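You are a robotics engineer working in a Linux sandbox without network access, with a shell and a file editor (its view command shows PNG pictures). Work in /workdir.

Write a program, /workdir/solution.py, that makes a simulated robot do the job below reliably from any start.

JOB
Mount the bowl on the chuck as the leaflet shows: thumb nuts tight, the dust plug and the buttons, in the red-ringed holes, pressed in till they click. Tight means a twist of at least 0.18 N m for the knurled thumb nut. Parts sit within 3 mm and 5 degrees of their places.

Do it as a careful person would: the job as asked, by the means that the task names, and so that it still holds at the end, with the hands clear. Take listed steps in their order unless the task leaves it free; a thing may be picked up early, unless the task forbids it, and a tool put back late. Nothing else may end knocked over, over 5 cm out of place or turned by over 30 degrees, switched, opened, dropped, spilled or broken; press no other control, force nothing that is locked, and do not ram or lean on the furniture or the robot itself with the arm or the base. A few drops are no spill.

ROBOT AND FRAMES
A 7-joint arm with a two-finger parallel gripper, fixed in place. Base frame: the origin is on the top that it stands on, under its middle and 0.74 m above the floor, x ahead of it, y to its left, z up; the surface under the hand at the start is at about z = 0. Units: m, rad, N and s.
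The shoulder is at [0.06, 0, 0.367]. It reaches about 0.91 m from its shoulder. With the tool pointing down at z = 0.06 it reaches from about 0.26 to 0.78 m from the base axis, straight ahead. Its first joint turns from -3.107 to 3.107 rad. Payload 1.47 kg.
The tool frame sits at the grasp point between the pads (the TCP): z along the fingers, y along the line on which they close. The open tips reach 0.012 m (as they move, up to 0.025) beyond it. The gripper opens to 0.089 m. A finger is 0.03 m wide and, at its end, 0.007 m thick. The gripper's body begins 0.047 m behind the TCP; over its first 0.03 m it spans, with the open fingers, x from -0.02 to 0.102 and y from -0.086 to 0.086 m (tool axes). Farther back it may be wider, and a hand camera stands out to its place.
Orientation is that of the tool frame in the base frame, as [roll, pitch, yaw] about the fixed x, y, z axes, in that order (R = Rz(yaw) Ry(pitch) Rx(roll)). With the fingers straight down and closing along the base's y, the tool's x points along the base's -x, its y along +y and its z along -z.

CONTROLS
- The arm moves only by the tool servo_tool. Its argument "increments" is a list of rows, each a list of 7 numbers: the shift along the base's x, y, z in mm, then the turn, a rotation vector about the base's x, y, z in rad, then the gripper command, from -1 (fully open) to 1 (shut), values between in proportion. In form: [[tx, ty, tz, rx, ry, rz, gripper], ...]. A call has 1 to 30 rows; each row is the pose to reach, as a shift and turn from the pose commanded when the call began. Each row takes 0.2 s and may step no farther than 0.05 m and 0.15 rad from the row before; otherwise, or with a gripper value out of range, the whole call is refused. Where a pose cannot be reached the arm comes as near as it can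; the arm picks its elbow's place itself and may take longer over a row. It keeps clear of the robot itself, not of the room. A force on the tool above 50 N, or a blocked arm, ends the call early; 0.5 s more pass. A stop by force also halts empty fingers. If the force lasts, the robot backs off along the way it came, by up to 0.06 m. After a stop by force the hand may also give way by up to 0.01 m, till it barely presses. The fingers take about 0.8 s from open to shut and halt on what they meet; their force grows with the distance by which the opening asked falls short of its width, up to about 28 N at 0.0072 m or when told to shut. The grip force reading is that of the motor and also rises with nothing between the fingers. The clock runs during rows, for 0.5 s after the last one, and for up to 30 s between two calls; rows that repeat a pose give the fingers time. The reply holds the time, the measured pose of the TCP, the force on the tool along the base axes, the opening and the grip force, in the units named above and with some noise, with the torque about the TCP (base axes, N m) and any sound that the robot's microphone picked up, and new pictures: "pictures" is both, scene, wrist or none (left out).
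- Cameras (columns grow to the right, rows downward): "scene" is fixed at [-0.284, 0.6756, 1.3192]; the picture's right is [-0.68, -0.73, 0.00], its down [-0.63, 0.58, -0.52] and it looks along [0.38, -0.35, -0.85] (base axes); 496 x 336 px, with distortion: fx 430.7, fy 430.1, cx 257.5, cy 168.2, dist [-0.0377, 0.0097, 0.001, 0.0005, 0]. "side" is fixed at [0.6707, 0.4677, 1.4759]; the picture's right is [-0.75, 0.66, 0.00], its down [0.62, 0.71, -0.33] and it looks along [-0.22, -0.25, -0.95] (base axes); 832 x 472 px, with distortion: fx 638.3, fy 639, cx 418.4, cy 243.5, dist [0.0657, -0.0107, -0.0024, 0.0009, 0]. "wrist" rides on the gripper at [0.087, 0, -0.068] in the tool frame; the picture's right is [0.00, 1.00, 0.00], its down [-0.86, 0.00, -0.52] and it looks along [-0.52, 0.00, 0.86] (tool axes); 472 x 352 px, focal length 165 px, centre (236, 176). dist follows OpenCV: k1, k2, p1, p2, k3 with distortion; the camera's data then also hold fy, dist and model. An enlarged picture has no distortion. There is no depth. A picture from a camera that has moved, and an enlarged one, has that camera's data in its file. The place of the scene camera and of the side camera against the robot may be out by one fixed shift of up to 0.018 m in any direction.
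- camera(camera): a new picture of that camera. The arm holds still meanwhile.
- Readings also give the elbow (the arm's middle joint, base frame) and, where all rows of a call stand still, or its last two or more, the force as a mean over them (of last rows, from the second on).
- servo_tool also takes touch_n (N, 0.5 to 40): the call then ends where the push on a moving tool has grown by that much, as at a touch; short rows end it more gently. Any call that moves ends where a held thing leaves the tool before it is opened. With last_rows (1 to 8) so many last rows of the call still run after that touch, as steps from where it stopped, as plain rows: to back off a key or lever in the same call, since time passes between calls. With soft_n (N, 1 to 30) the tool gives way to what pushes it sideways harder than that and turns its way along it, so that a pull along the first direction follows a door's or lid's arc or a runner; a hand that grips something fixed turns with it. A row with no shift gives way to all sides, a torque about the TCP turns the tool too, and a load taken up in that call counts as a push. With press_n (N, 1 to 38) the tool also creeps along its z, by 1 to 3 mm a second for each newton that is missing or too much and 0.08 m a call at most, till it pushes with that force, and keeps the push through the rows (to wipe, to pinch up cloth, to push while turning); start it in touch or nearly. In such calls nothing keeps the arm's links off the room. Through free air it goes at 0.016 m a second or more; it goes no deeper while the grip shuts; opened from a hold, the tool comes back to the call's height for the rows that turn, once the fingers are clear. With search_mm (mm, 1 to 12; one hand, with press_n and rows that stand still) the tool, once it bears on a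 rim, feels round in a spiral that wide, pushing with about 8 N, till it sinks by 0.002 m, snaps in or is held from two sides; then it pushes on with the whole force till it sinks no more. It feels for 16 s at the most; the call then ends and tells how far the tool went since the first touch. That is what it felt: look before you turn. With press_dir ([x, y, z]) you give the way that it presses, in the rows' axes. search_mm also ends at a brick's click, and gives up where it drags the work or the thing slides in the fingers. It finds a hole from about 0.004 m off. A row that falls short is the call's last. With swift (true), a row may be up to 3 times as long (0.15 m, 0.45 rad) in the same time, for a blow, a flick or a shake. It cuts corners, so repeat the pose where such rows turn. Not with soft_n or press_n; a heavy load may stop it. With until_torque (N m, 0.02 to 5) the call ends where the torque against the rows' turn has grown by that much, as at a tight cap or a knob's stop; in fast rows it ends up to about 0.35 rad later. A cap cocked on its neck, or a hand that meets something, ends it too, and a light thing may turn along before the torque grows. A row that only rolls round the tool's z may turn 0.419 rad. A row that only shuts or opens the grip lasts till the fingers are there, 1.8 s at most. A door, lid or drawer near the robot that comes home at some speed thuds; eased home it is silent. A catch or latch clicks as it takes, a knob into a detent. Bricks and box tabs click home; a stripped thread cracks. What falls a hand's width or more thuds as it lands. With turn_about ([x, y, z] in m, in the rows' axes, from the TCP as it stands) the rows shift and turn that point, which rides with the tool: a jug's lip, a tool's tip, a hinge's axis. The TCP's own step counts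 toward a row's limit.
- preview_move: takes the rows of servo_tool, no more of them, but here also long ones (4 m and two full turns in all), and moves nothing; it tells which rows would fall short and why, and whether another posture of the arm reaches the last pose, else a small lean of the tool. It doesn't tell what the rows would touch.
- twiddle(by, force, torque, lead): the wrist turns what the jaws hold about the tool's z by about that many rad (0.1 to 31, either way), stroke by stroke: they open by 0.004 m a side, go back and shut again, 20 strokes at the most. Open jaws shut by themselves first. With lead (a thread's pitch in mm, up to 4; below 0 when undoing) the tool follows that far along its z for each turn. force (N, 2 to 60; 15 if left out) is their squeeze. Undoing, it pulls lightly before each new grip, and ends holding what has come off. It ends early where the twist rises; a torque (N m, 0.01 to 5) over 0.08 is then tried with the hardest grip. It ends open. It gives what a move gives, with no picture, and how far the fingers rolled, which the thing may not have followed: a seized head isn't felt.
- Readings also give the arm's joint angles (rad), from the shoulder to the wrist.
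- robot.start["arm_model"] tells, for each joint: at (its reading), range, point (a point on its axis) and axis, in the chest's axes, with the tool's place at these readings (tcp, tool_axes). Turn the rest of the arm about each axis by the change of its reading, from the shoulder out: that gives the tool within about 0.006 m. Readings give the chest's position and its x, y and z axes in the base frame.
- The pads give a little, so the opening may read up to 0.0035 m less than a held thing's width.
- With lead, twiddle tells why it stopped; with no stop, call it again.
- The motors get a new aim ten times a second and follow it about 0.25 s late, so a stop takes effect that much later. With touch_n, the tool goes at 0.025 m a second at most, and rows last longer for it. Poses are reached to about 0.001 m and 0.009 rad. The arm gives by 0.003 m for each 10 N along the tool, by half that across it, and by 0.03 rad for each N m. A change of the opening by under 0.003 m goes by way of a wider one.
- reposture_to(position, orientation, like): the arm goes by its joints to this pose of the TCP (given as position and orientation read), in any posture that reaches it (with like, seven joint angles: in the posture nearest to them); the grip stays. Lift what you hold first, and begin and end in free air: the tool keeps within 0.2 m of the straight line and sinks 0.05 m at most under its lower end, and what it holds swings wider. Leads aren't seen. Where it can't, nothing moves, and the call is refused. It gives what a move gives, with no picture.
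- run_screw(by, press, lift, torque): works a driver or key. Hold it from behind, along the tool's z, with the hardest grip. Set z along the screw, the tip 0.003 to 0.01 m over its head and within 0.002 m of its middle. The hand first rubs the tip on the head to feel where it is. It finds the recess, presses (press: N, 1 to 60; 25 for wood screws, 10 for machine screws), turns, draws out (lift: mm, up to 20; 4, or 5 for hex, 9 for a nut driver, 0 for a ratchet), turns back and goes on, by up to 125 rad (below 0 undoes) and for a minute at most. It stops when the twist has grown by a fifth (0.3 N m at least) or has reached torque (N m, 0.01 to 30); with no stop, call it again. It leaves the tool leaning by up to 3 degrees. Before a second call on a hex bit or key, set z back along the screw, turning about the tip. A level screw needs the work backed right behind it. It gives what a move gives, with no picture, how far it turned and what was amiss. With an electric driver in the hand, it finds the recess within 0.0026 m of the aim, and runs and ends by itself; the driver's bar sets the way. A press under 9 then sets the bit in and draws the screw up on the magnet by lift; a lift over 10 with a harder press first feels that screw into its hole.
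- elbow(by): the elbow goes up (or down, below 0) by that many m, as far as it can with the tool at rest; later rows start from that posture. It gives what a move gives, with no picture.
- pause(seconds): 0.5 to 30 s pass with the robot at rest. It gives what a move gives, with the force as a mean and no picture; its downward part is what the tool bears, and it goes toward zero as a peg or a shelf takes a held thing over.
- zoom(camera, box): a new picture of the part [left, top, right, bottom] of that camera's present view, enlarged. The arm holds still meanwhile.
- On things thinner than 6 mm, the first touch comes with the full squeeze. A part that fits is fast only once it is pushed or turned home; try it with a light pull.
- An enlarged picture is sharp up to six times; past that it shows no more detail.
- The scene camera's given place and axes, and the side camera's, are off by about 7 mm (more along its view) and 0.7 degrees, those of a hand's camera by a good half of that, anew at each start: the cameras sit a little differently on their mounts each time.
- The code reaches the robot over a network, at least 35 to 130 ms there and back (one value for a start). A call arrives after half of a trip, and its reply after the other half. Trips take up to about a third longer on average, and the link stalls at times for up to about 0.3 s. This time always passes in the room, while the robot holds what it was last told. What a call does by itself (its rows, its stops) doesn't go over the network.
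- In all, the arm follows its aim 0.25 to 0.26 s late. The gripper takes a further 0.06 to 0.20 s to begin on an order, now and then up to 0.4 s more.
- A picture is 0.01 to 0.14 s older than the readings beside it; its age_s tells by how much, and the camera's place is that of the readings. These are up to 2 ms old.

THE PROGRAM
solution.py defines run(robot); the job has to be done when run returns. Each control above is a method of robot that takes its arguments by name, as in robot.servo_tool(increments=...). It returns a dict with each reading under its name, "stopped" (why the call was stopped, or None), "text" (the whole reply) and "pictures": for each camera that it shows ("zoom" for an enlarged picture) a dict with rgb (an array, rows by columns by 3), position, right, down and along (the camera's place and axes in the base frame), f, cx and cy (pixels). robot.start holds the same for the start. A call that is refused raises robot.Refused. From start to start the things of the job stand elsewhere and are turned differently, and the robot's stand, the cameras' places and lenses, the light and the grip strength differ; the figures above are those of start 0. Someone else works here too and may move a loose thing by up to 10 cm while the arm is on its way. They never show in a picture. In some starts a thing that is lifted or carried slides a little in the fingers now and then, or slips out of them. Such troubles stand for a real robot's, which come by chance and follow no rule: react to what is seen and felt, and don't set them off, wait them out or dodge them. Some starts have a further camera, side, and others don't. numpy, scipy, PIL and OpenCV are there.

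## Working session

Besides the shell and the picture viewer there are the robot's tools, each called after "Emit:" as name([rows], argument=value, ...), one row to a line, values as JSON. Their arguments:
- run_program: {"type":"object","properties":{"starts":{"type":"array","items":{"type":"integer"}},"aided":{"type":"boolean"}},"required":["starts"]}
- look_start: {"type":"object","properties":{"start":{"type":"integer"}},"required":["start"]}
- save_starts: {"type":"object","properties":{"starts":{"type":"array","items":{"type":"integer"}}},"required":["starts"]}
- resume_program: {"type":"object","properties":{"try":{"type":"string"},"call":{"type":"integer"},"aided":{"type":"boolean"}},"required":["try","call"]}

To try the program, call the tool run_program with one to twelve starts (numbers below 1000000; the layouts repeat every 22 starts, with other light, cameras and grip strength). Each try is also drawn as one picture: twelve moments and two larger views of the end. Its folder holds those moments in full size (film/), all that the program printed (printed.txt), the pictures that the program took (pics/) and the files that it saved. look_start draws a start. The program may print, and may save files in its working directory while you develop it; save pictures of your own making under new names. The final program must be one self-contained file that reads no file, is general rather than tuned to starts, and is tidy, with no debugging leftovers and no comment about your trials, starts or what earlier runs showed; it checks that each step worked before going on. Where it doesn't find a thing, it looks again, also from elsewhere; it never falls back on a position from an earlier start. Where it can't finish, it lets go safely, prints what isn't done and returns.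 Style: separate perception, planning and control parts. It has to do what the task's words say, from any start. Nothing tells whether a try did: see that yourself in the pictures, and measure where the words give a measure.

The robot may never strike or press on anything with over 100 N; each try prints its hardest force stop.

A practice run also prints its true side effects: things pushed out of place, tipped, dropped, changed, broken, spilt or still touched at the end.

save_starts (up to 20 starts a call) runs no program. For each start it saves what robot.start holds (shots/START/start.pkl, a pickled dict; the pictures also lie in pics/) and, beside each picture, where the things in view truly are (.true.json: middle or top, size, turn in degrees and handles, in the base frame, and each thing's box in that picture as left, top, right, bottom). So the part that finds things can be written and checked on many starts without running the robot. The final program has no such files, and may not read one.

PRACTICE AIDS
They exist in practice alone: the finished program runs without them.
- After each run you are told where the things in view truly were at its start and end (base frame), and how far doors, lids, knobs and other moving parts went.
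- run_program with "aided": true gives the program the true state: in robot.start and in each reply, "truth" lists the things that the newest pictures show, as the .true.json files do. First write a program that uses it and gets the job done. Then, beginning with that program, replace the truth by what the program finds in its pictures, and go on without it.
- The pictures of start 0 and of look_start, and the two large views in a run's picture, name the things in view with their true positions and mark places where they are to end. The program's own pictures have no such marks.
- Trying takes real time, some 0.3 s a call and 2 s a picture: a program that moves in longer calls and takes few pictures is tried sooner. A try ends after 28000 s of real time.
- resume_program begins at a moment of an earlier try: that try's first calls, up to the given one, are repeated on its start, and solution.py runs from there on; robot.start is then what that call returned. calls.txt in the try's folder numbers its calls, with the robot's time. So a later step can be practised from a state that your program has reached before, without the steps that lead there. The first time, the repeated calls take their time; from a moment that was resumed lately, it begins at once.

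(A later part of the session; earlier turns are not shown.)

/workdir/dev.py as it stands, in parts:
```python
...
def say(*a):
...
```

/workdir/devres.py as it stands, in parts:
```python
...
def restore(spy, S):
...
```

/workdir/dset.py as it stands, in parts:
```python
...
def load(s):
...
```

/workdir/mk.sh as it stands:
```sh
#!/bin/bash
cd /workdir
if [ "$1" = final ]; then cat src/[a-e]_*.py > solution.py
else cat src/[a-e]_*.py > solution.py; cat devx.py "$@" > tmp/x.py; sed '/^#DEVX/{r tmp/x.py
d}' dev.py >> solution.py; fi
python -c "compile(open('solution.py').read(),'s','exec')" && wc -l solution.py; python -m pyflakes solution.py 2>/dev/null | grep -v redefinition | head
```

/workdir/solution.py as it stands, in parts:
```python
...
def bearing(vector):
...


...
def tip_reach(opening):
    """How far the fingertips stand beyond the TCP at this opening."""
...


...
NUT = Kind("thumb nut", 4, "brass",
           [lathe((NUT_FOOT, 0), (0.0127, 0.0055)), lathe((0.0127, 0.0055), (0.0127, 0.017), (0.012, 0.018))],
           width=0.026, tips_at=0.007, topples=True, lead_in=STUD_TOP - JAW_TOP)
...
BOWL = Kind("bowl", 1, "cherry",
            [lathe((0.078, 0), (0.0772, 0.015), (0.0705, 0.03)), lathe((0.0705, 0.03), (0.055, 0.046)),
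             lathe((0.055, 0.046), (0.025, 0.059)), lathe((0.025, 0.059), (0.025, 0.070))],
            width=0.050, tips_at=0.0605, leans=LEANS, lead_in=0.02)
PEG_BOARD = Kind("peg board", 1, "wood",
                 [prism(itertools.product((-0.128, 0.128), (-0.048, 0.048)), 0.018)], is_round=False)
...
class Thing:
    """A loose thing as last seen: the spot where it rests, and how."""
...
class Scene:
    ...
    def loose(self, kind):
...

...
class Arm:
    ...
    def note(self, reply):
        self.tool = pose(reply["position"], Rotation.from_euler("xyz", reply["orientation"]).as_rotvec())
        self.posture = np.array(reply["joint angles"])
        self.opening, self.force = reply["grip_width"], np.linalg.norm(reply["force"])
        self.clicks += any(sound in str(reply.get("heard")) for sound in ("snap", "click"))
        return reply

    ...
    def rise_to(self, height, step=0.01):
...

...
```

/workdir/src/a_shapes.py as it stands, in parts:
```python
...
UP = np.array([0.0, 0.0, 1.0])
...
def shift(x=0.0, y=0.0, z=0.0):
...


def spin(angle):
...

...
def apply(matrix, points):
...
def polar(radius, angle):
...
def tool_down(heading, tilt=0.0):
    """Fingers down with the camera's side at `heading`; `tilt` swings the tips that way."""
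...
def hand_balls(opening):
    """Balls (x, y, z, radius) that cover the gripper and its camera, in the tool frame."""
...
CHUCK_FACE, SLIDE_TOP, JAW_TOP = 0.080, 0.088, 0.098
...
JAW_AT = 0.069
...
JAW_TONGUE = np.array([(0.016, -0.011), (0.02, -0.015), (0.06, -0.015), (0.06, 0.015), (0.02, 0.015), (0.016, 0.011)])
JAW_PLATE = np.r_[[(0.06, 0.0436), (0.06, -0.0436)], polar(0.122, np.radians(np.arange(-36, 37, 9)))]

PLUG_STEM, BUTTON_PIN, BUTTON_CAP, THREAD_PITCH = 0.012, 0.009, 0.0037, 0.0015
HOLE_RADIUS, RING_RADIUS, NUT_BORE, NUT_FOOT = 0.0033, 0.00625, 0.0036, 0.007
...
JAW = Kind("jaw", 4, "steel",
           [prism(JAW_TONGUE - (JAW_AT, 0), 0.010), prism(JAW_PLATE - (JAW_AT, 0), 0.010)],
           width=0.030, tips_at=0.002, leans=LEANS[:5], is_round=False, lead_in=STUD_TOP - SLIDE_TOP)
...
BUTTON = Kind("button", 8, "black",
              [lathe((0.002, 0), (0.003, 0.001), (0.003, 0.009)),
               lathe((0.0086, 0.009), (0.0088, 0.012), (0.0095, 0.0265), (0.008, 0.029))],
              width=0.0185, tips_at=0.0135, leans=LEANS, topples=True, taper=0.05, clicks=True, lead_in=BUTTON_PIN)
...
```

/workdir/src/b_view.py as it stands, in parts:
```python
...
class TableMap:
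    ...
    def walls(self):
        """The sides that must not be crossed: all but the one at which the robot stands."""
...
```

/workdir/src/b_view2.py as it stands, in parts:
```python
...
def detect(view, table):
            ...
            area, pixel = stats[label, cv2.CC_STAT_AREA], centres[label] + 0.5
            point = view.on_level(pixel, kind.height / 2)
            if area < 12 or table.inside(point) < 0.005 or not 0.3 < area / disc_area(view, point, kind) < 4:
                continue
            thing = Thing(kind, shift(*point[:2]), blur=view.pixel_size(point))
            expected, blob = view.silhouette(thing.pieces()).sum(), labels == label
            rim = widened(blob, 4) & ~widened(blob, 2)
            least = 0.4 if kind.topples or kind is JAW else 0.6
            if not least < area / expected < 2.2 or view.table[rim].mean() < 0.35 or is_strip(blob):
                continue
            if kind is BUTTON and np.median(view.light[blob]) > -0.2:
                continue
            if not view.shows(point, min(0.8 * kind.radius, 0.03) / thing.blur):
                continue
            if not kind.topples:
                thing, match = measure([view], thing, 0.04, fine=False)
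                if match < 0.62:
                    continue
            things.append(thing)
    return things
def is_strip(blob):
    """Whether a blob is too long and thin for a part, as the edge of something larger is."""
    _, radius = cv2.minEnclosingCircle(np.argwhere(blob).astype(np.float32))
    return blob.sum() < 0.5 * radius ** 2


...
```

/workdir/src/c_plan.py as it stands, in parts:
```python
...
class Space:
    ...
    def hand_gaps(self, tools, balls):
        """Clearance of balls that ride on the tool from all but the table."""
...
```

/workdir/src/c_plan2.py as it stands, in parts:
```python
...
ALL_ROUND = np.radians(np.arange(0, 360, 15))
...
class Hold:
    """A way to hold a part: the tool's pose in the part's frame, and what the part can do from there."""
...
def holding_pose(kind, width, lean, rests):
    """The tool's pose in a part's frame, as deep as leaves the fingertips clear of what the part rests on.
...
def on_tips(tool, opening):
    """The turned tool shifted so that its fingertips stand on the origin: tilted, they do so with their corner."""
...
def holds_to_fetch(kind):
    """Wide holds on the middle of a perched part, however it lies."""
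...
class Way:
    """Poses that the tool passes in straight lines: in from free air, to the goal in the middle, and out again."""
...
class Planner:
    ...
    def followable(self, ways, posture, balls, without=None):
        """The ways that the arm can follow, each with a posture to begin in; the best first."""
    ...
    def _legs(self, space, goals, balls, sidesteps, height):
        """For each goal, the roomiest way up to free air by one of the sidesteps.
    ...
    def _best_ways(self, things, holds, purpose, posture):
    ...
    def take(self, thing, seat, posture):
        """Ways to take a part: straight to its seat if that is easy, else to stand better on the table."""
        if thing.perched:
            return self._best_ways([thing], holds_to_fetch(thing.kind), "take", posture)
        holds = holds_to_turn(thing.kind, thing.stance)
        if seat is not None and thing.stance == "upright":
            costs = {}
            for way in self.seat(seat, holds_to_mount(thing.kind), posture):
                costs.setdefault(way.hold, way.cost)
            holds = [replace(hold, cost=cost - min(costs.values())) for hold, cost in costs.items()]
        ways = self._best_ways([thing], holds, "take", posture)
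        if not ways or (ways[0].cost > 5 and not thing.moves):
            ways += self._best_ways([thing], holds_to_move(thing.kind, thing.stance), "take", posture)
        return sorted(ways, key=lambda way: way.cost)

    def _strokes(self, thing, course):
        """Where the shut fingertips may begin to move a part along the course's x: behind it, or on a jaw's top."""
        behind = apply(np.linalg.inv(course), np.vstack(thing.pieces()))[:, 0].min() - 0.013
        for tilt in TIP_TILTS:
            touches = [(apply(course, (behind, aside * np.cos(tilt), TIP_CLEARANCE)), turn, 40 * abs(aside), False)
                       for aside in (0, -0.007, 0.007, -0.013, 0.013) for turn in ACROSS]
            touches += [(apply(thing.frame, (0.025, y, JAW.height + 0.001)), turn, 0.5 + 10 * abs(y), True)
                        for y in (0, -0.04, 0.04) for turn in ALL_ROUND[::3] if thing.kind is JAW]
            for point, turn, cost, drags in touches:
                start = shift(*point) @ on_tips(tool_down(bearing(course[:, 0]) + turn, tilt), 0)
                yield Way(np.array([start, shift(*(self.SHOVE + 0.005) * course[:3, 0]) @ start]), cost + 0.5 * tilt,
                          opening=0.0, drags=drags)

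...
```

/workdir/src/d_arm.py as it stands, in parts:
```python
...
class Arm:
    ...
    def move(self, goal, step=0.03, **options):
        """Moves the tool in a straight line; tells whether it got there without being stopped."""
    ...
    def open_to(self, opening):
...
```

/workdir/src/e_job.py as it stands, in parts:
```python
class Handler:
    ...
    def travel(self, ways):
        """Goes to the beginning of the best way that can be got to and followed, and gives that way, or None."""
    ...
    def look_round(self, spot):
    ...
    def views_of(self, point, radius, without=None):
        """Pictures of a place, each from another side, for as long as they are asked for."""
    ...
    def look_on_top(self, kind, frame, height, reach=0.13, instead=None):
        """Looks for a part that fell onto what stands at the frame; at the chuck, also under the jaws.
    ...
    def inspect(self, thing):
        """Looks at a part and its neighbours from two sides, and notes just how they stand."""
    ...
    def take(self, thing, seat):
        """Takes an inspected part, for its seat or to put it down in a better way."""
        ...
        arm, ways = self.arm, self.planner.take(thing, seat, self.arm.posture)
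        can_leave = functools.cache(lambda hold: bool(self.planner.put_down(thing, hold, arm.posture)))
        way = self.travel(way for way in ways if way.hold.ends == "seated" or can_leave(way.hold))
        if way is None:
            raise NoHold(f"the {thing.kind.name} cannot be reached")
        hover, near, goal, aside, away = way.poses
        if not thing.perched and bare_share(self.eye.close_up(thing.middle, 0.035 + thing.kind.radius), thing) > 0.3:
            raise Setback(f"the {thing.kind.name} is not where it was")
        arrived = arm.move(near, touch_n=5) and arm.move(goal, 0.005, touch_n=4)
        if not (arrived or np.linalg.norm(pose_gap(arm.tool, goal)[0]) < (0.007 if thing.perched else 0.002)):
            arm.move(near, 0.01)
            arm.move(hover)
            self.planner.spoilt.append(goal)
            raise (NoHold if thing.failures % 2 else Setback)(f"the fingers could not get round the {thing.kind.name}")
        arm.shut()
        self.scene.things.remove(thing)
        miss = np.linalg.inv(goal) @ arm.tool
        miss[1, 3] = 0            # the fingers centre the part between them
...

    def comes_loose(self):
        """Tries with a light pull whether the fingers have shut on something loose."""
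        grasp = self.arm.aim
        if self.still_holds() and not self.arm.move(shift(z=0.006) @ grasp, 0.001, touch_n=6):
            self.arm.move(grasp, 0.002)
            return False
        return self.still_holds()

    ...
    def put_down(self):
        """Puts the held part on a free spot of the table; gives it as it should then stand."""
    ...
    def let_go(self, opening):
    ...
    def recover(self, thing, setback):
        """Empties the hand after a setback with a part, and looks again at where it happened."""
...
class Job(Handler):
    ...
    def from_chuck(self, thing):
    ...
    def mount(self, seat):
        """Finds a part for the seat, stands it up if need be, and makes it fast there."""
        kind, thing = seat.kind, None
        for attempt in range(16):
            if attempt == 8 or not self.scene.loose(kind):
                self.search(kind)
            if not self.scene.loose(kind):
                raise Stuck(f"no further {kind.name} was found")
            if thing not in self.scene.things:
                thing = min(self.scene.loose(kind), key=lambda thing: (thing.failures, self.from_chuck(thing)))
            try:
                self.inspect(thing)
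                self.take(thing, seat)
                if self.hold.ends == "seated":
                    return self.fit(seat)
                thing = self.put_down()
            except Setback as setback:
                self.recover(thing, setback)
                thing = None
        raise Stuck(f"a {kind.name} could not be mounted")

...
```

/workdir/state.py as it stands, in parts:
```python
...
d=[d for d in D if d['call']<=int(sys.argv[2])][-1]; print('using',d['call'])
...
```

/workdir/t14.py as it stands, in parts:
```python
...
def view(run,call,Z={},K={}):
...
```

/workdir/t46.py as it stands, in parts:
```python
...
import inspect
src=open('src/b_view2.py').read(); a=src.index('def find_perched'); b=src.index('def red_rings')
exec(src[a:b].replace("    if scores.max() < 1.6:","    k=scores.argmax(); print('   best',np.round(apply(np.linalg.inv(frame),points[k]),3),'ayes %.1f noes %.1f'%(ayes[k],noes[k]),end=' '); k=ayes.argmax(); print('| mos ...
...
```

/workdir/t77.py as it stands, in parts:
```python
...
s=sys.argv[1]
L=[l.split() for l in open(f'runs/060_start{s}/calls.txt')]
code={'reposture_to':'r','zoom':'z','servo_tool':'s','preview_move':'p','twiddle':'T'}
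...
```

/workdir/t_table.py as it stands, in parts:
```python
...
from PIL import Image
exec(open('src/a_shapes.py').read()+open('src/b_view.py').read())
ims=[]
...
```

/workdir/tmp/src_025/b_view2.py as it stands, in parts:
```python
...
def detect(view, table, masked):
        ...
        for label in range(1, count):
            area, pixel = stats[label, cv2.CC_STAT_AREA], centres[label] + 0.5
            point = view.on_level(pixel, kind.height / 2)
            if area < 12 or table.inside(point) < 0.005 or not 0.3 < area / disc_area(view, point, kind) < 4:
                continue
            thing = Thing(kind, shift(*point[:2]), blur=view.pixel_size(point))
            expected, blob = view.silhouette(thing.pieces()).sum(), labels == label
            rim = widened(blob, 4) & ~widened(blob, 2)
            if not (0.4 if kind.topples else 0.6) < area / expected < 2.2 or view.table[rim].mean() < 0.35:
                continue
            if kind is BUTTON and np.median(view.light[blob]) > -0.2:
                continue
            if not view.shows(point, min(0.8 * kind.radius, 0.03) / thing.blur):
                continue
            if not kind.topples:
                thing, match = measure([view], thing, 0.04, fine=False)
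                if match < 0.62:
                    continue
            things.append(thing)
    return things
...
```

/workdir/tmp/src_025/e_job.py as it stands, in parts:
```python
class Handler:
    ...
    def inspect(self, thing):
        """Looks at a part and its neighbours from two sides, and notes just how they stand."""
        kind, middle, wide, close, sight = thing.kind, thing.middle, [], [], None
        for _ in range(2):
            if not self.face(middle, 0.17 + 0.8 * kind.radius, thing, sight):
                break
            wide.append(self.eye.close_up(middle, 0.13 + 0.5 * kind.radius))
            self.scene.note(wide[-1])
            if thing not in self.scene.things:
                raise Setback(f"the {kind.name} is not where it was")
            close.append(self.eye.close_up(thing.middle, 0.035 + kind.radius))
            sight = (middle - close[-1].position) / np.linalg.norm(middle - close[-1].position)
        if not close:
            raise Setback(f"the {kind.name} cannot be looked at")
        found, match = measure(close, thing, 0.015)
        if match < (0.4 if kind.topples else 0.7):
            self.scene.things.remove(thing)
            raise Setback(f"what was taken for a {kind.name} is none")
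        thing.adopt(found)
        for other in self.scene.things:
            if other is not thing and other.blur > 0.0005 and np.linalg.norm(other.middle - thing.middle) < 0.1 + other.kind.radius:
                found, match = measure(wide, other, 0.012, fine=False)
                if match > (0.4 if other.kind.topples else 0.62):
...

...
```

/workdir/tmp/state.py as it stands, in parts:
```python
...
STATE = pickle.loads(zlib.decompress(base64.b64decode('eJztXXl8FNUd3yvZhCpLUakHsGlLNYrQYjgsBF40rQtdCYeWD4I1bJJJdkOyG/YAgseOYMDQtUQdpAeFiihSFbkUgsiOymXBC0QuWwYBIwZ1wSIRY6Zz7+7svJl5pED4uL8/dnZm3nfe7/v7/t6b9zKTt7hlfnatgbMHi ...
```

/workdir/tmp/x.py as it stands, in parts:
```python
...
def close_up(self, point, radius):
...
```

View /workdir/tmp/m.png

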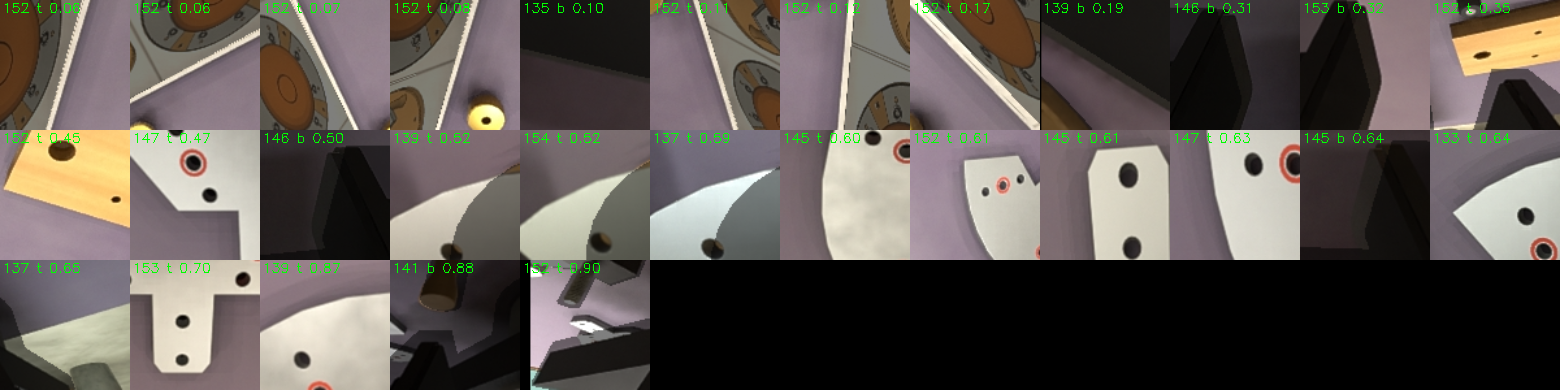

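```bash
cd /workdir && python - <<'E'
def sub(p,a,b):
    s=open(p).read(); assert s.count(a)==1,(p,a); open(p,'w').write(s.replace(a,b))
p='src/b_view2.py'
sub(p,""" or view.table[rim].mean() < 0.35 or is_strip(blob):
                continue
            if kind is BUTTON and np.median(view.light[blob]) > -0.2:
""",""" or view.table[rim].mean() < 0.35:
                continue
            if (kind.topples and is_strip(blob)) or (kind is BUTTON and np.median(view.light[blob]) > -0.2):
""")
sub(p,"return blob.sum() < 0.5 * radius ** 2","return blob.sum() < 0.7 * radius ** 2")
sub(p,"too long and thin for a part,","too long and thin for a small part,")
sub('src/a_shapes.py',"""JAW_PLATE = np.r_[[(0.06, 0.0436), (0.06, -0.0436)], polar(0.122, np.radians(np.arange(-36, 37, 9)))]
""","""JAW_PLATE = np.r_[[(0.06, 0.0436), (0.06, -0.0436)], polar(0.122, np.radians(np.arange(-36, 37, 9)))]
POCKET = shift(0.0375 - JAW_AT, 0.0375, CHUCK_FACE - SLIDE_TOP)       # the square gap between a jaw and the next
""")
p='src/c_plan2.py'
sub(p,"""        if thing.perched:
            return self._best_ways([thing], holds_to_fetch(thing.kind), "take", posture)
""","""        if thing.perched:
            ways = self._best_ways([thing], holds_to_fetch(thing.kind), "take", posture)
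            return sorted(ways + self._pocket_ways(thing, posture), key=lambda way: way.cost)
""")
sub(p,"""    def _strokes(self, thing, course):""",'''    def _pocket_ways(self, thing, posture):
        """Ways to take a part from the pocket between two jaws, with the fingers along the pocket's walls."""
        kind, opening = thing.kind, thing.kind.width + 0.002
        hold = Hold(kind, shift(z=0.0075) @ on_tips(tool_down(0), opening), kind.width, 1.0, "upright")
        space, balls, ways = self.space(thing), hand_balls(opening), []
        pockets = [jaw.frame @ POCKET for jaw in self.scene.mounted if jaw.kind is JAW]
        for pocket, turn in itertools.product(pockets, ALL_ROUND[::6]):
            along, across, height = apply(np.linalg.inv(pocket @ spin(turn)), thing.middle)
            if max(abs(along), abs(across), height) < 0.02:
                goal = pocket @ spin(turn) @ shift(np.clip(along, -0.005, 0.005)) @ hold.tool
                (leg,), _, (gap,), _ = self._legs(space, goal[None], balls, [0.02 * UP], self.HOVER_ON_CHUCK)
                if gap > 0:
                    ways.append(Way(leg[[2, 1, 0, 1, 2]], hold.cost + 200 * abs(across), hold, opening, drags=True))
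        return self.followable(ways, posture, balls, thing)

    def _strokes(self, thing, course):''')
p='src/e_job.py'
sub(p,"""        arrived = arm.move(near, touch_n=5) and arm.move(goal, 0.005, touch_n=4)
""","""        arrived = arm.move(near, touch_n=5) and (self.rake(way) if way.drags else arm.move(goal, 0.005, touch_n=4))
""")
sub(p,"""    def comes_loose(self):""",'''    def rake(self, way):
        """Lowers the fingers round a part; a tip that lands on it draws it inward. Tells whether they got down."""
        arm = self.arm
        for _ in range(6):
            if arm.move(way.goal, 0.001, touch_n=4) or arm.tool[2, 3] - way.goal[2, 3] < 0.002:
                return True
            arm.move(shift(z=-0.0015) @ arm.aim)
            arm.open_to(way.opening - 0.007)
            arm.move(shift(z=0.005) @ arm.aim)
            arm.open_to(way.opening)
        return False

    def comes_loose(self):''')
E
cat state.py | head -20 | cut -c1-200; sed -n 335,352p runs/057_start139/calls.txt; python - <<'E'
import pickle
D=[d for d in pickle.load(open('/workdir/runs/059_start139/data.pkl','rb')) if d.get('tag')=='state']
print(len(D)); S=D[-1]
print([(t['kind'],t['spot'][:2,3].round(3).tolist()) for t in S['seats'][:9]])
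print([(t['kind'],t['spot'][:2,3].round(3).tolist()) for t in S['things']])
E
python t77.py 139 2>/dev/null; sed 's/060_start/057_start/g' t77.py > t82.py; python t82.py 139 v | head -16
```

```text
"""state.py run call -> tmp/state.py holding the last dumped state at or before the call"""
import sys,pickle,zlib,base64
D=[d for d in pickle.load(open(f'runs/{sys.argv[1]}/data.pkl','rb')) if d['tag']=='state']
print([ (d['call'],len(d['mounted'])) for d in D])
d=[d for d in D if d['call']<=int(sys.argv[2])][-1]; print('using',d['call'])
open('tmp/state.py','w').write("import zlib, base64\nSTATE = pickle.loads(zlib.decompress(base64.b64decode('%s')))\n"%base64.b64encode(zlib.compress(pickle.dumps(d))).decode())
335 652.5 s reposture_to
336 652.5 s zoom
337 652.6 s zoom
338 654.8 s servo_tool
339 658.6 s reposture_to
340 658.7 s preview_move
341 658.7 s zoom
342 661.4 s servo_tool
343 663.5 s servo_tool
344 664.9 s servo_tool
345 667.0 s servo_tool
346 668.8 s servo_tool
347 670.3 s reposture_to
348 671.4 s reposture_to
349 672.7 s reposture_to
350 674.3 s servo_tool
351 674.3 s zoom
352 676.3 s reposture_to
1
[('dust plug', [0.33, 0.07]), ('jaw', [0.33, 0.001]), ('jaw', [0.399, 0.07]), ('jaw', [0.33, 0.139]), ('jaw', [0.261, 0.07]), ('thumb nut', [0.33, 0.024]), ('thumb nut', [0.376, 0.07]), ('thumb nut', [0.33, 0.116]), ('thumb nut', [0.284, 0.07])]
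[('button', [0.06, -0.312]), ('dust plug', [0.225, -0.054]), ('button', [0.133, -0.237]), ('button', [0.33, -0.337]), ('peg board', [0.233, -0.232]), ('button', [0.352, -0.269]), ('button', [0.398, -0.279]), ('button', [0.36, -0.119]), ('button', [0.436, -0.187]), ('thumb nut', [0.467, -0.076]), ('bowl', [0.565, -0.326]), ('button', [0.208, -0.01]), ('thumb nut', [0.551, 0.014]), ('thumb nut', [0.456, 0.176]), ('thumb nut', [0.389, 0.23]), ('jaw', [0.366, 0.358]), ('jaw', [0.457, 0.556]), ('jaw', [0.179, 0.313]), ('jaw', [0.158, 0.499])]
53 [ 0.206 -0.018] sssssrrrpssssssrrrszzrzzsr
81 [0.442 0.156] sssssrpssssssrszzrzzrrzzrrzzrzzrzzrzzrzzrzzrzzsrrr
133 [0.255 0.012] sssssrrrrrrrpssssssrrrrszzrzzsr
166 [ 0.384 -0.46 ] sssssrpsssszsrpsssrszzrzzsr
195 [0.201 0.27 ] ssssszrr
205 [0.331 0.077] sssssrszrzzrzzsr
223 [0.365 0.31 ] ssssszr
232 [0.322 0.071] sssssrszrzzrzzsr
250 [0.178 0.543] ssssszr
259 [0.331 0.061] sssssrszrzzrzzsr
277 [0.409 0.56 ] ssssszr
286 [0.34  0.069] sssssrszrzzrrzzsrrr
307 [0.389 0.205] sssssrrpssTsTsTsssrpsssrszzrzzsr
341 [ 0.446 -0.065] sssssrrrszrzrrzzrzzrzzrzzrzzrzzrzzrzzrzz...92
435 [ 0.559 -0.003] sssssrpssTsTsTsssrpsssrszzrzzsr
468 [ 0.58  -0.141] sssssrpssTsTsTTsssrpsssrszrzrzrzrzrzrzrz...290
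```

```bash
cd /workdir && python - <<'E'
p='src/e_job.py'; s=open(p).read()
a="""                thing = min(self.scene.loose(kind), key=lambda thing: (thing.failures, self.from_chuck(thing)))
"""
b="""                thing = min(self.scene.loose(kind),
                            key=lambda thing: (thing.failures - 2 * thing.perched, self.from_chuck(thing)))
"""
assert s.count(a)==1; open(p,'w').write(s.replace(a,b))
E
python state.py 059_start139 999; cat > tmp/hp.py <<'E'
def main(job):
    sc = job.scene; sc.mounted = job.seats[:6]
    sc.things = [t for t in sc.things if t.kind in (BUTTON, BOWL, PEG_BOARD) and job.from_chuck(t) > .16]
    job.arm.asked_opening = job.arm.opening; job.arm.rise_to(.2)
    job.look_on_top(NUT, job.chuck, 0.125)
    say('found', [(t.middle, t.perched) for t in sc.loose(NUT)])
    for attempt in range(3):
        thing = sc.loose(NUT)[0]
        try:
            job.take(thing, job.seats[6]); say('taken', job.arm.opening)
            thing = job.put_down(); job.inspect(thing); say('placed', thing.stance, thing.middle); return
        except Setback as s: job.recover(thing, s)
E
./mk.sh tmp/state.py tmp/hp.py; cat > t83.py <<'E'
exec(open('solution.py').read())
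class R:
    Refused=Exception
    start=dict()
    def pause(s,**k): return {'position':[.33,.07,.3],'orientation':[3.14,0,3.14],'joint angles':[.2,-.3,0,2.3,0,1,0],'grip_width':.08,'force':[0,0,0],'text':'','stopped':None}
job=restore(R(),STATE); sc=job.scene; sc.things=[]
for n in (6,7,9):
  sc.mounted=job.seats[:n]
  for kind in (NUT,BUTTON):
    for m in ((.374,.098,.089),(.3675,.1075,.089),(.285,.03,.09),(.37,.11,.097)):
        t=Thing(kind,shift(*np.array(m)-kind.waist*UP),blur=0.,perched=True); sc.things=[t]
        W=job.planner.take(t,None,job.arm.posture)
        print(n,kind.name,m,len(W),sum(w.drags for w in W),[(round(w.cost,1),w.drags,apply(w.goal,(0,0,tip_reach(w.opening))).round(4).tolist(),round(np.degrees(bearing(w.goal[:,0])))) for w in W[:1]], bool(W) and bool(job.planner.put_down(t,W[0].hold,job.arm.posture)))
E
time python t83.py
```

```text
[(43, 0)]
using 43
2379 solution.py
6 thumb nut (0.374, 0.098, 0.089) 153 153 [(np.float64(2.5), True, [0.3675, 0.1023, 0.0875], 90)] True
6 thumb nut (0.3675, 0.1075, 0.089) 154 154 [(np.float64(1.2), True, [0.3675, 0.1075, 0.0875], 90)] True
6 thumb nut (0.285, 0.03, 0.09) 49 49 [(np.float64(2.7), True, [0.2875, 0.0323, 0.0875], 0)] True
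6 thumb nut (0.37, 0.11, 0.097) 981 155 [(np.float64(1.7), True, [0.3675, 0.11, 0.0875], 90)] True
6 button (0.374, 0.098, 0.089) 153 153 [(np.float64(2.5), True, [0.3675, 0.1023, 0.0875], 90)] True
6 button (0.3675, 0.1075, 0.089) 154 154 [(np.float64(1.2), True, [0.3675, 0.1075, 0.0875], 90)] True
6 button (0.285, 0.03, 0.09) 99 99 [(np.float64(2.7), True, [0.2875, 0.0323, 0.0875], 0)] True
6 button (0.37, 0.11, 0.097) 657 155 [(np.float64(1.7), True, [0.3675, 0.11, 0.0875], 90)] True
7 thumb nut (0.374, 0.098, 0.089) 81 81 [(np.float64(2.5), True, [0.3675, 0.1023, 0.0875], 90)] True
7 thumb nut (0.3675, 0.1075, 0.089) 81 81 [(np.float64(1.2), True, [0.3675, 0.1075, 0.0875], 90)] True
7 thumb nut (0.285, 0.03, 0.09) 49 49 [(np.float64(2.7), True, [0.2875, 0.0323, 0.0875], 0)] True
7 thumb nut (0.37, 0.11, 0.097) 468 81 [(np.float64(1.7), True, [0.3675, 0.11, 0.0875], 90)] True
7 button (0.374, 0.098, 0.089) 153 153 [(np.float64(2.5), True, [0.3675, 0.1023, 0.0875], 90)] True
7 button (0.3675, 0.1075, 0.089) 154 154 [(np.float64(1.2), True, [0.3675, 0.1075, 0.0875], 90)] True
7 button (0.285, 0.03, 0.09) 99 99 [(np.float64(2.7), True, [0.2875, 0.0323, 0.0875], 0)] True
7 button (0.37, 0.11, 0.097) 292 155 [(np.float64(1.7), True, [0.3675, 0.11, 0.0875], 90)] True
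9 thumb nut (0.374, 0.098, 0.089) 0 0 [] False
9 thumb nut (0.3675, 0.1075, 0.089) 0 0 [] False
9 thumb nut (0.285, 0.03, 0.09) 0 0 [] False
9 thumb nut (0.37, 0.11, 0.097) 218 0 [(np.float64(4.5), False, [0.3618, 0.1148, 0.1015], -30)] True
9 button (0.374, 0.098, 0.089) 153 153 [(np.float64(2.5), True, [0.3675, 0.1023, 0.0875], 90)] True
9 button (0.3675, 0.1075, 0.089) 154 154 [(np.float64(1.2), True, [0.3675, 0.1075, 0.0875], 90)] True
9 button (0.285, 0.03, 0.09) 99 99 [(np.float64(2.7), True, [0.2875, 0.0323, 0.0875], 0)] True
9 button (0.37, 0.11, 0.097) 225 155 [(np.float64(1.7), True, [0.3675, 0.11, 0.0875], 90)] True
real	0m22.800s
user	0m25.283s
sys	0m1.015s
```

Emit:
resume_program(try="057_start139", call=349)

```text
start 139: the program ran to its end; ended at 781 s after 49 calls; force stops 0; side effects: none; picture: runs/061_start139/film.png
truly, at the start (base frame, m): bowl jaw middle [0.178, 0.312, 0.005], turned 28.0 degrees; bowl jaw middle [0.158, 0.497, 0.005], turned 158.0 degrees; bowl jaw middle [0.365, 0.357, 0.005], turned -1.0 degrees; bowl jaw middle [0.456, 0.553, 0.005], turned -98.0 degrees; upturned cherry bowl middle [0.564, -0.326, 0.035], turned -117.0 degrees; red dust plug middle [0.216, -0.064, 0.013], turned 153.0 degrees; knurled thumb nut middle [0.451, 0.174, 0.009], turned 9.0 degrees; rubber button middle [0.065, -0.313, 0.015], turned 77.0 degrees; rubber button middle [0.396, -0.277, 0.015], turned 81.0 degrees; knurled thumb nut middle [0.465, -0.07, 0.009], turned 25.0 degrees; rubber button middle [0.435, -0.183, 0.015], turned -145.0 degrees; rubber button middle [0.213, -0.008, 0.015], turned -137.0 degrees; knurled thumb nut middle [0.387, 0.226, 0.009], turned -91.0 degrees; rubber button middle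 [0.137, -0.233, 0.015], turned -48.0 degrees; rubber button middle [0.36, -0.113, 0.015], turned 164.0 degrees; knurled thumb nut middle [0.548, 0.015, 0.009], turned 83.0 degrees
truly, at the end (base frame, m): bowl jaw middle [0.33, 0.001, 0.093], turned -180.0 degrees; bowl jaw middle [0.33, 0.139, 0.093], turned 0.0 degrees; bowl jaw middle [0.399, 0.069, 0.093], turned -91.0 degrees; bowl jaw middle [0.261, 0.07, 0.093], turned 90.0 degrees; upturned cherry bowl middle [0.564, -0.326, 0.035], turned -117.0 degrees; red dust plug middle [0.33, 0.07, 0.088], turned -21.0 degrees; knurled thumb nut middle [0.579, -0.12, 0.009], turned -19.0 degrees; rubber button middle [0.065, -0.313, 0.015], turned 77.0 degrees; rubber button middle [0.396, -0.277, 0.015], turned 81.0 degrees; knurled thumb nut middle [0.501, -0.081, 0.009], turned 134.0 degrees; rubber button middle [0.435, -0.183, 0.015], turned -145.0 degrees; rubber button middle [0.12, -0.441, 0.015], turned -85.0 degrees; knurled thumb nut middle [0.33, 0.024, 0.107], turned -143.0 degrees; rubber button middle [0.137, -0.233, 0.015], turned -48.0 degrees; rubber button middle [0.36, -0.113, 0.015], turned 164.0 degrees; knurled thumb nut middle [0.548, 0.015, 0.009], turned 83.0 degrees
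[24] found [(array([0.3694, 0.0021, 0.1035]), True)]
[33] taken 0.0258
[48] placed upright [ 0.5016 -0.0815  0.009 ]
[48] done
calls 49 real 55s cpu 11s
```

Emit:
resume_program(try="057_start139", call=353)

```text
start 139: the program ran to its end; ended at 779 s after 50 calls; force stops 0; side effects: none; picture: runs/062_start139/film.png
truly, at the start (base frame, m): bowl jaw middle [0.178, 0.312, 0.005], turned 28.0 degrees; bowl jaw middle [0.158, 0.497, 0.005], turned 158.0 degrees; bowl jaw middle [0.365, 0.357, 0.005], turned -1.0 degrees; bowl jaw middle [0.456, 0.553, 0.005], turned -98.0 degrees; upturned cherry bowl middle [0.564, -0.326, 0.035], turned -117.0 degrees; red dust plug middle [0.216, -0.064, 0.013], turned 153.0 degrees; knurled thumb nut middle [0.451, 0.174, 0.009], turned 9.0 degrees; rubber button middle [0.065, -0.313, 0.015], turned 77.0 degrees; rubber button middle [0.396, -0.277, 0.015], turned 81.0 degrees; knurled thumb nut middle [0.465, -0.07, 0.009], turned 25.0 degrees; rubber button middle [0.435, -0.183, 0.015], turned -145.0 degrees; rubber button middle [0.213, -0.008, 0.015], turned -137.0 degrees; knurled thumb nut middle [0.387, 0.226, 0.009], turned -91.0 degrees; rubber button middle [0.137, -0.233, 0.015], turned -48.0 degrees; rubber button middle [0.36, -0.113, 0.015], turned 164.0 degrees; knurled thumb nut middle [0.548, 0.015, 0.009], turned 83.0 degrees
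truly, at the end (base frame, m): bowl jaw middle [0.33, 0.001, 0.093], turned -180.0 degrees; bowl jaw middle [0.33, 0.139, 0.093], turned 0.0 degrees; bowl jaw middle [0.399, 0.069, 0.093], turned -91.0 degrees; bowl jaw middle [0.261, 0.07, 0.093], turned 90.0 degrees; upturned cherry bowl middle [0.564, -0.326, 0.035], turned -117.0 degrees; red dust plug middle [0.33, 0.07, 0.088], turned -21.0 degrees; knurled thumb nut middle [0.579, -0.12, 0.009], turned -19.0 degrees; rubber button middle [0.065, -0.313, 0.015], turned 77.0 degrees; rubber button middle [0.396, -0.277, 0.015], turned 81.0 degrees; knurled thumb nut middle [0.405, -0.047, 0.009], turned -30.0 degrees; rubber button middle [0.435, -0.183, 0.015], turned -145.0 degrees; rubber button middle [0.12, -0.441, 0.015], turned -85.0 degrees; knurled thumb nut middle [0.33, 0.024, 0.107], turned -143.0 degrees; rubber button middle [0.137, -0.233, 0.015], turned -48.0 degrees; rubber button middle [0.36, -0.113, 0.015], turned 164.0 degrees; knurled thumb nut middle [0.517, -0.057, 0.009], turned 75.0 degrees
[25] found [(array([0.552 , 0.0157, 0.009 ]), False), (array([ 0.4015, -0.0513,  0.009 ]), False)]
[34] taken 0.0256
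[49] placed upright [ 0.5172 -0.0576  0.009 ]
[49] done
calls 50 real 64s cpu 7s
```

```bash
cd /workdir && cat > tmp/hp.py <<'E'
def drop(job, thing, xy, lean, tilt):
    pl, arm, kind = job.planner, job.arm, thing.kind
    job.inspect(thing)
    while thing.stance != 'upright':
        job.take(thing, None); thing = job.put_down(); job.inspect(thing)
    hold = Hold(kind, holding_pose(kind, kind.width, lean, [0]), kind.width, 0, 'upright')
    pl.take = lambda t, s, p: pl._best_ways([t], [hold], 'take', p)
    try: job.take(thing, None)
    finally: del pl.take
    mid = apply(np.linalg.inv(job.hold.tool), (0, 0, kind.waist)); space = pl.space(); ways = []
    for h in ALL_ROUND:
        for z in (.112, .116, .12, .125, .13):
            goal = shift(*apply(job.chuck, (*xy, z))) @ tool_down(h, tilt) @ shift(*-mid)
            if space.hand_gaps(goal[None], hand_balls(kind.width + .012))[0] > .002:
                ways.append(Way(np.array([shift(z=.06) @ goal, goal, shift(z=.06) @ goal]), 200 * z)); break
    way = job.travel(pl.followable(ways, arm.posture, job.hold.balls()))
    arm.move(way.goal, .005, touch_n=3); job.let_go(kind.width + .012); job.taken = None; arm.move(way.poses[-1], .005)
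def truth(job, kind):
    return [(np.round(1e3 * apply(np.linalg.inv(job.chuck), x['centre'])), x.get('tilt')) for x in CUR.get('truth') or []
            if kind.name in x['name'] and np.linalg.norm(np.array(x['centre'][:2]) - job.chuck[:2, 3]) < .14 and abs(x['centre'][2] - .107) > .0006]
def fetch(job, kind):
    sc = job.scene
    views = list(job.views_of(apply(job.chuck, (.0375, .0375, .09)), .1)) if False else None
    job.look_on_top(kind, job.chuck, 0.125)
    P = [t for t in sc.loose(kind) if t.perched]
    print(N[0], 'found', [np.round(1e3 * apply(np.linalg.inv(job.chuck), t.middle)) for t in P])
    for attempt in range(4):
        P = [t for t in sc.loose(kind) if t.perched]
        if not P: return
        thing = P[0]; job.eye.close_up(apply(job.chuck, (0, 0, .09)), .15); print('  truth', truth(job, kind))
        try:
            n = N[0]; job.take(thing, None); print('  taken', job.arm.opening, 'calls', N[0] - n)
            thing = job.put_down(); job.inspect(thing); print('  placed', thing.stance); return thing
        except Setback as s: print('  setback', s); job.recover(thing, s)
TESTS = [(NUT, (.043, .029), 0, 0), (NUT, (.0375, .0375), 1.05, -1.1), (NUT, (.04, .033), .8, -.8), (BUTTON, (.0375, .0375), 0, 0), (BUTTON, (.036, -.036), .5, -.5)]
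def main(job):
    sc = job.scene; sc.mounted = job.seats[:6]
    sc.things = [t for t in sc.things if t.kind in (BUTTON, BOWL, PEG_BOARD) and job.from_chuck(t) > .16]
    job.arm.asked_opening = job.arm.opening; job.arm.rise_to(.2)
    for p in ((.45, -.05), (.55, -.05)): job.look_round(np.array(p))
    for kind, xy, lean, tilt in TESTS:
        print('TEST', kind.name, xy, lean, tilt)
        try:
            drop(job, min([t for t in sc.loose(kind) if not t.perched], key=job.from_chuck), xy, lean, tilt)
            fetch(job, kind)
        except Setback as s: print('  harness setback', s)
E
./mk.sh tmp/state.py tmp/hp.py; python - <<'E'
import glob,json
f=sorted(glob.glob('/workdir/shots/*/pics/*.true.json'))[0]; d=json.load(open(f)); print(str(d)[:400])
E
```

```text
2413 solution.py
{'time_s': 0.0, 'things': [{'name': 'bowl jaw', 'centre': [0.204, 0.254, 0.005], 'size': [0.143, 0.106, 0.01], 'yaw': -17.0, 'tilt': 0, 'foot_top_z': [0.0, 0.01], 'box': [238, 199, 271, 235]}, {'name': 'bowl jaw', 'centre': [0.185, 0.52, 0.005], 'size': [0.143, 0.106, 0.01], 'yaw': 105.0, 'tilt': 0, 'foot_top_z': [0.0, 0.01], 'box': [183, 254, 219, 292]}, {'name': 'bowl jaw', 'centre': [0.435, 0.3
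```

Emit:
resume_program(try="057_start139", call=353, aided=true)

```text
start 139: the program ran to its end; ended at 1524 s after 597 calls; force stops 0; side effects: none; picture: runs/063_start139/film.png
truly, at the start (base frame, m): bowl jaw middle [0.178, 0.312, 0.005], turned 28.0 degrees; bowl jaw middle [0.158, 0.497, 0.005], turned 158.0 degrees; bowl jaw middle [0.365, 0.357, 0.005], turned -1.0 degrees; bowl jaw middle [0.456, 0.553, 0.005], turned -98.0 degrees; upturned cherry bowl middle [0.564, -0.326, 0.035], turned -117.0 degrees; red dust plug middle [0.216, -0.064, 0.013], turned 153.0 degrees; knurled thumb nut middle [0.451, 0.174, 0.009], turned 9.0 degrees; rubber button middle [0.065, -0.313, 0.015], turned 77.0 degrees; rubber button middle [0.396, -0.277, 0.015], turned 81.0 degrees; knurled thumb nut middle [0.465, -0.07, 0.009], turned 25.0 degrees; rubber button middle [0.435, -0.183, 0.015], turned -145.0 degrees; rubber button middle [0.213, -0.008, 0.015], turned -137.0 degrees; knurled thumb nut middle [0.387, 0.226, 0.009], turned -91.0 degrees; rubber button middle [0.137, -0.233, 0.015], turned -48.0 degrees; rubber button middle [0.36, -0.113, 0.015], turned 164.0 degrees; knurled thumb nut middle [0.548, 0.015, 0.009], turned 83.0 degrees
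truly, at the end (base frame, m): 
TEST thumb nut (0.043, 0.029) 0 0
50 found [array([42., 27., 91.])]
  truth [(array([117.,  75.,   9.]), 180), (array([43., 29., 89.]), 0)]
  taken 0.0257 calls 38
  placed upright
TEST thumb nut (0.0375, 0.0375) 1.05 -1.1
152 found [array([91., 71., 23.])]
  truth [(array([92., 71., 25.]), 180)]
  taken 0.0259 calls 9
  placed inverted
TEST thumb nut (0.04, 0.033) 0.8 -0.8
224 found [array([42., 42., 92.])]
  truth []
  setback the fingers could not get round the thumb nut
[261] setback: the fingers could not get round the thumb nut thumb nut upright [0.372  0.0278]
  truth []
  setback the fingers did not close on the thumb nut as they should
[309] setback: the fingers did not close on the thumb nut as they should thumb nut upright [0.372  0.0278]
  truth []
  taken 0.0181 calls 9
  placed lying
TEST button (0.0375, 0.0375) 0 0
449 found [array([36., 35., 94.])]
  truth []
  setback the fingers could not get round the button
[486] setback: the fingers could not get round the button button upright [0.3648 0.0341]
  truth []
  taken 0.0181 calls 38
  placed upright
TEST button (0.036, -0.036) 0.5 -0.5
593 found []
[593] done
calls 594 real 823s cpu 67s
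```

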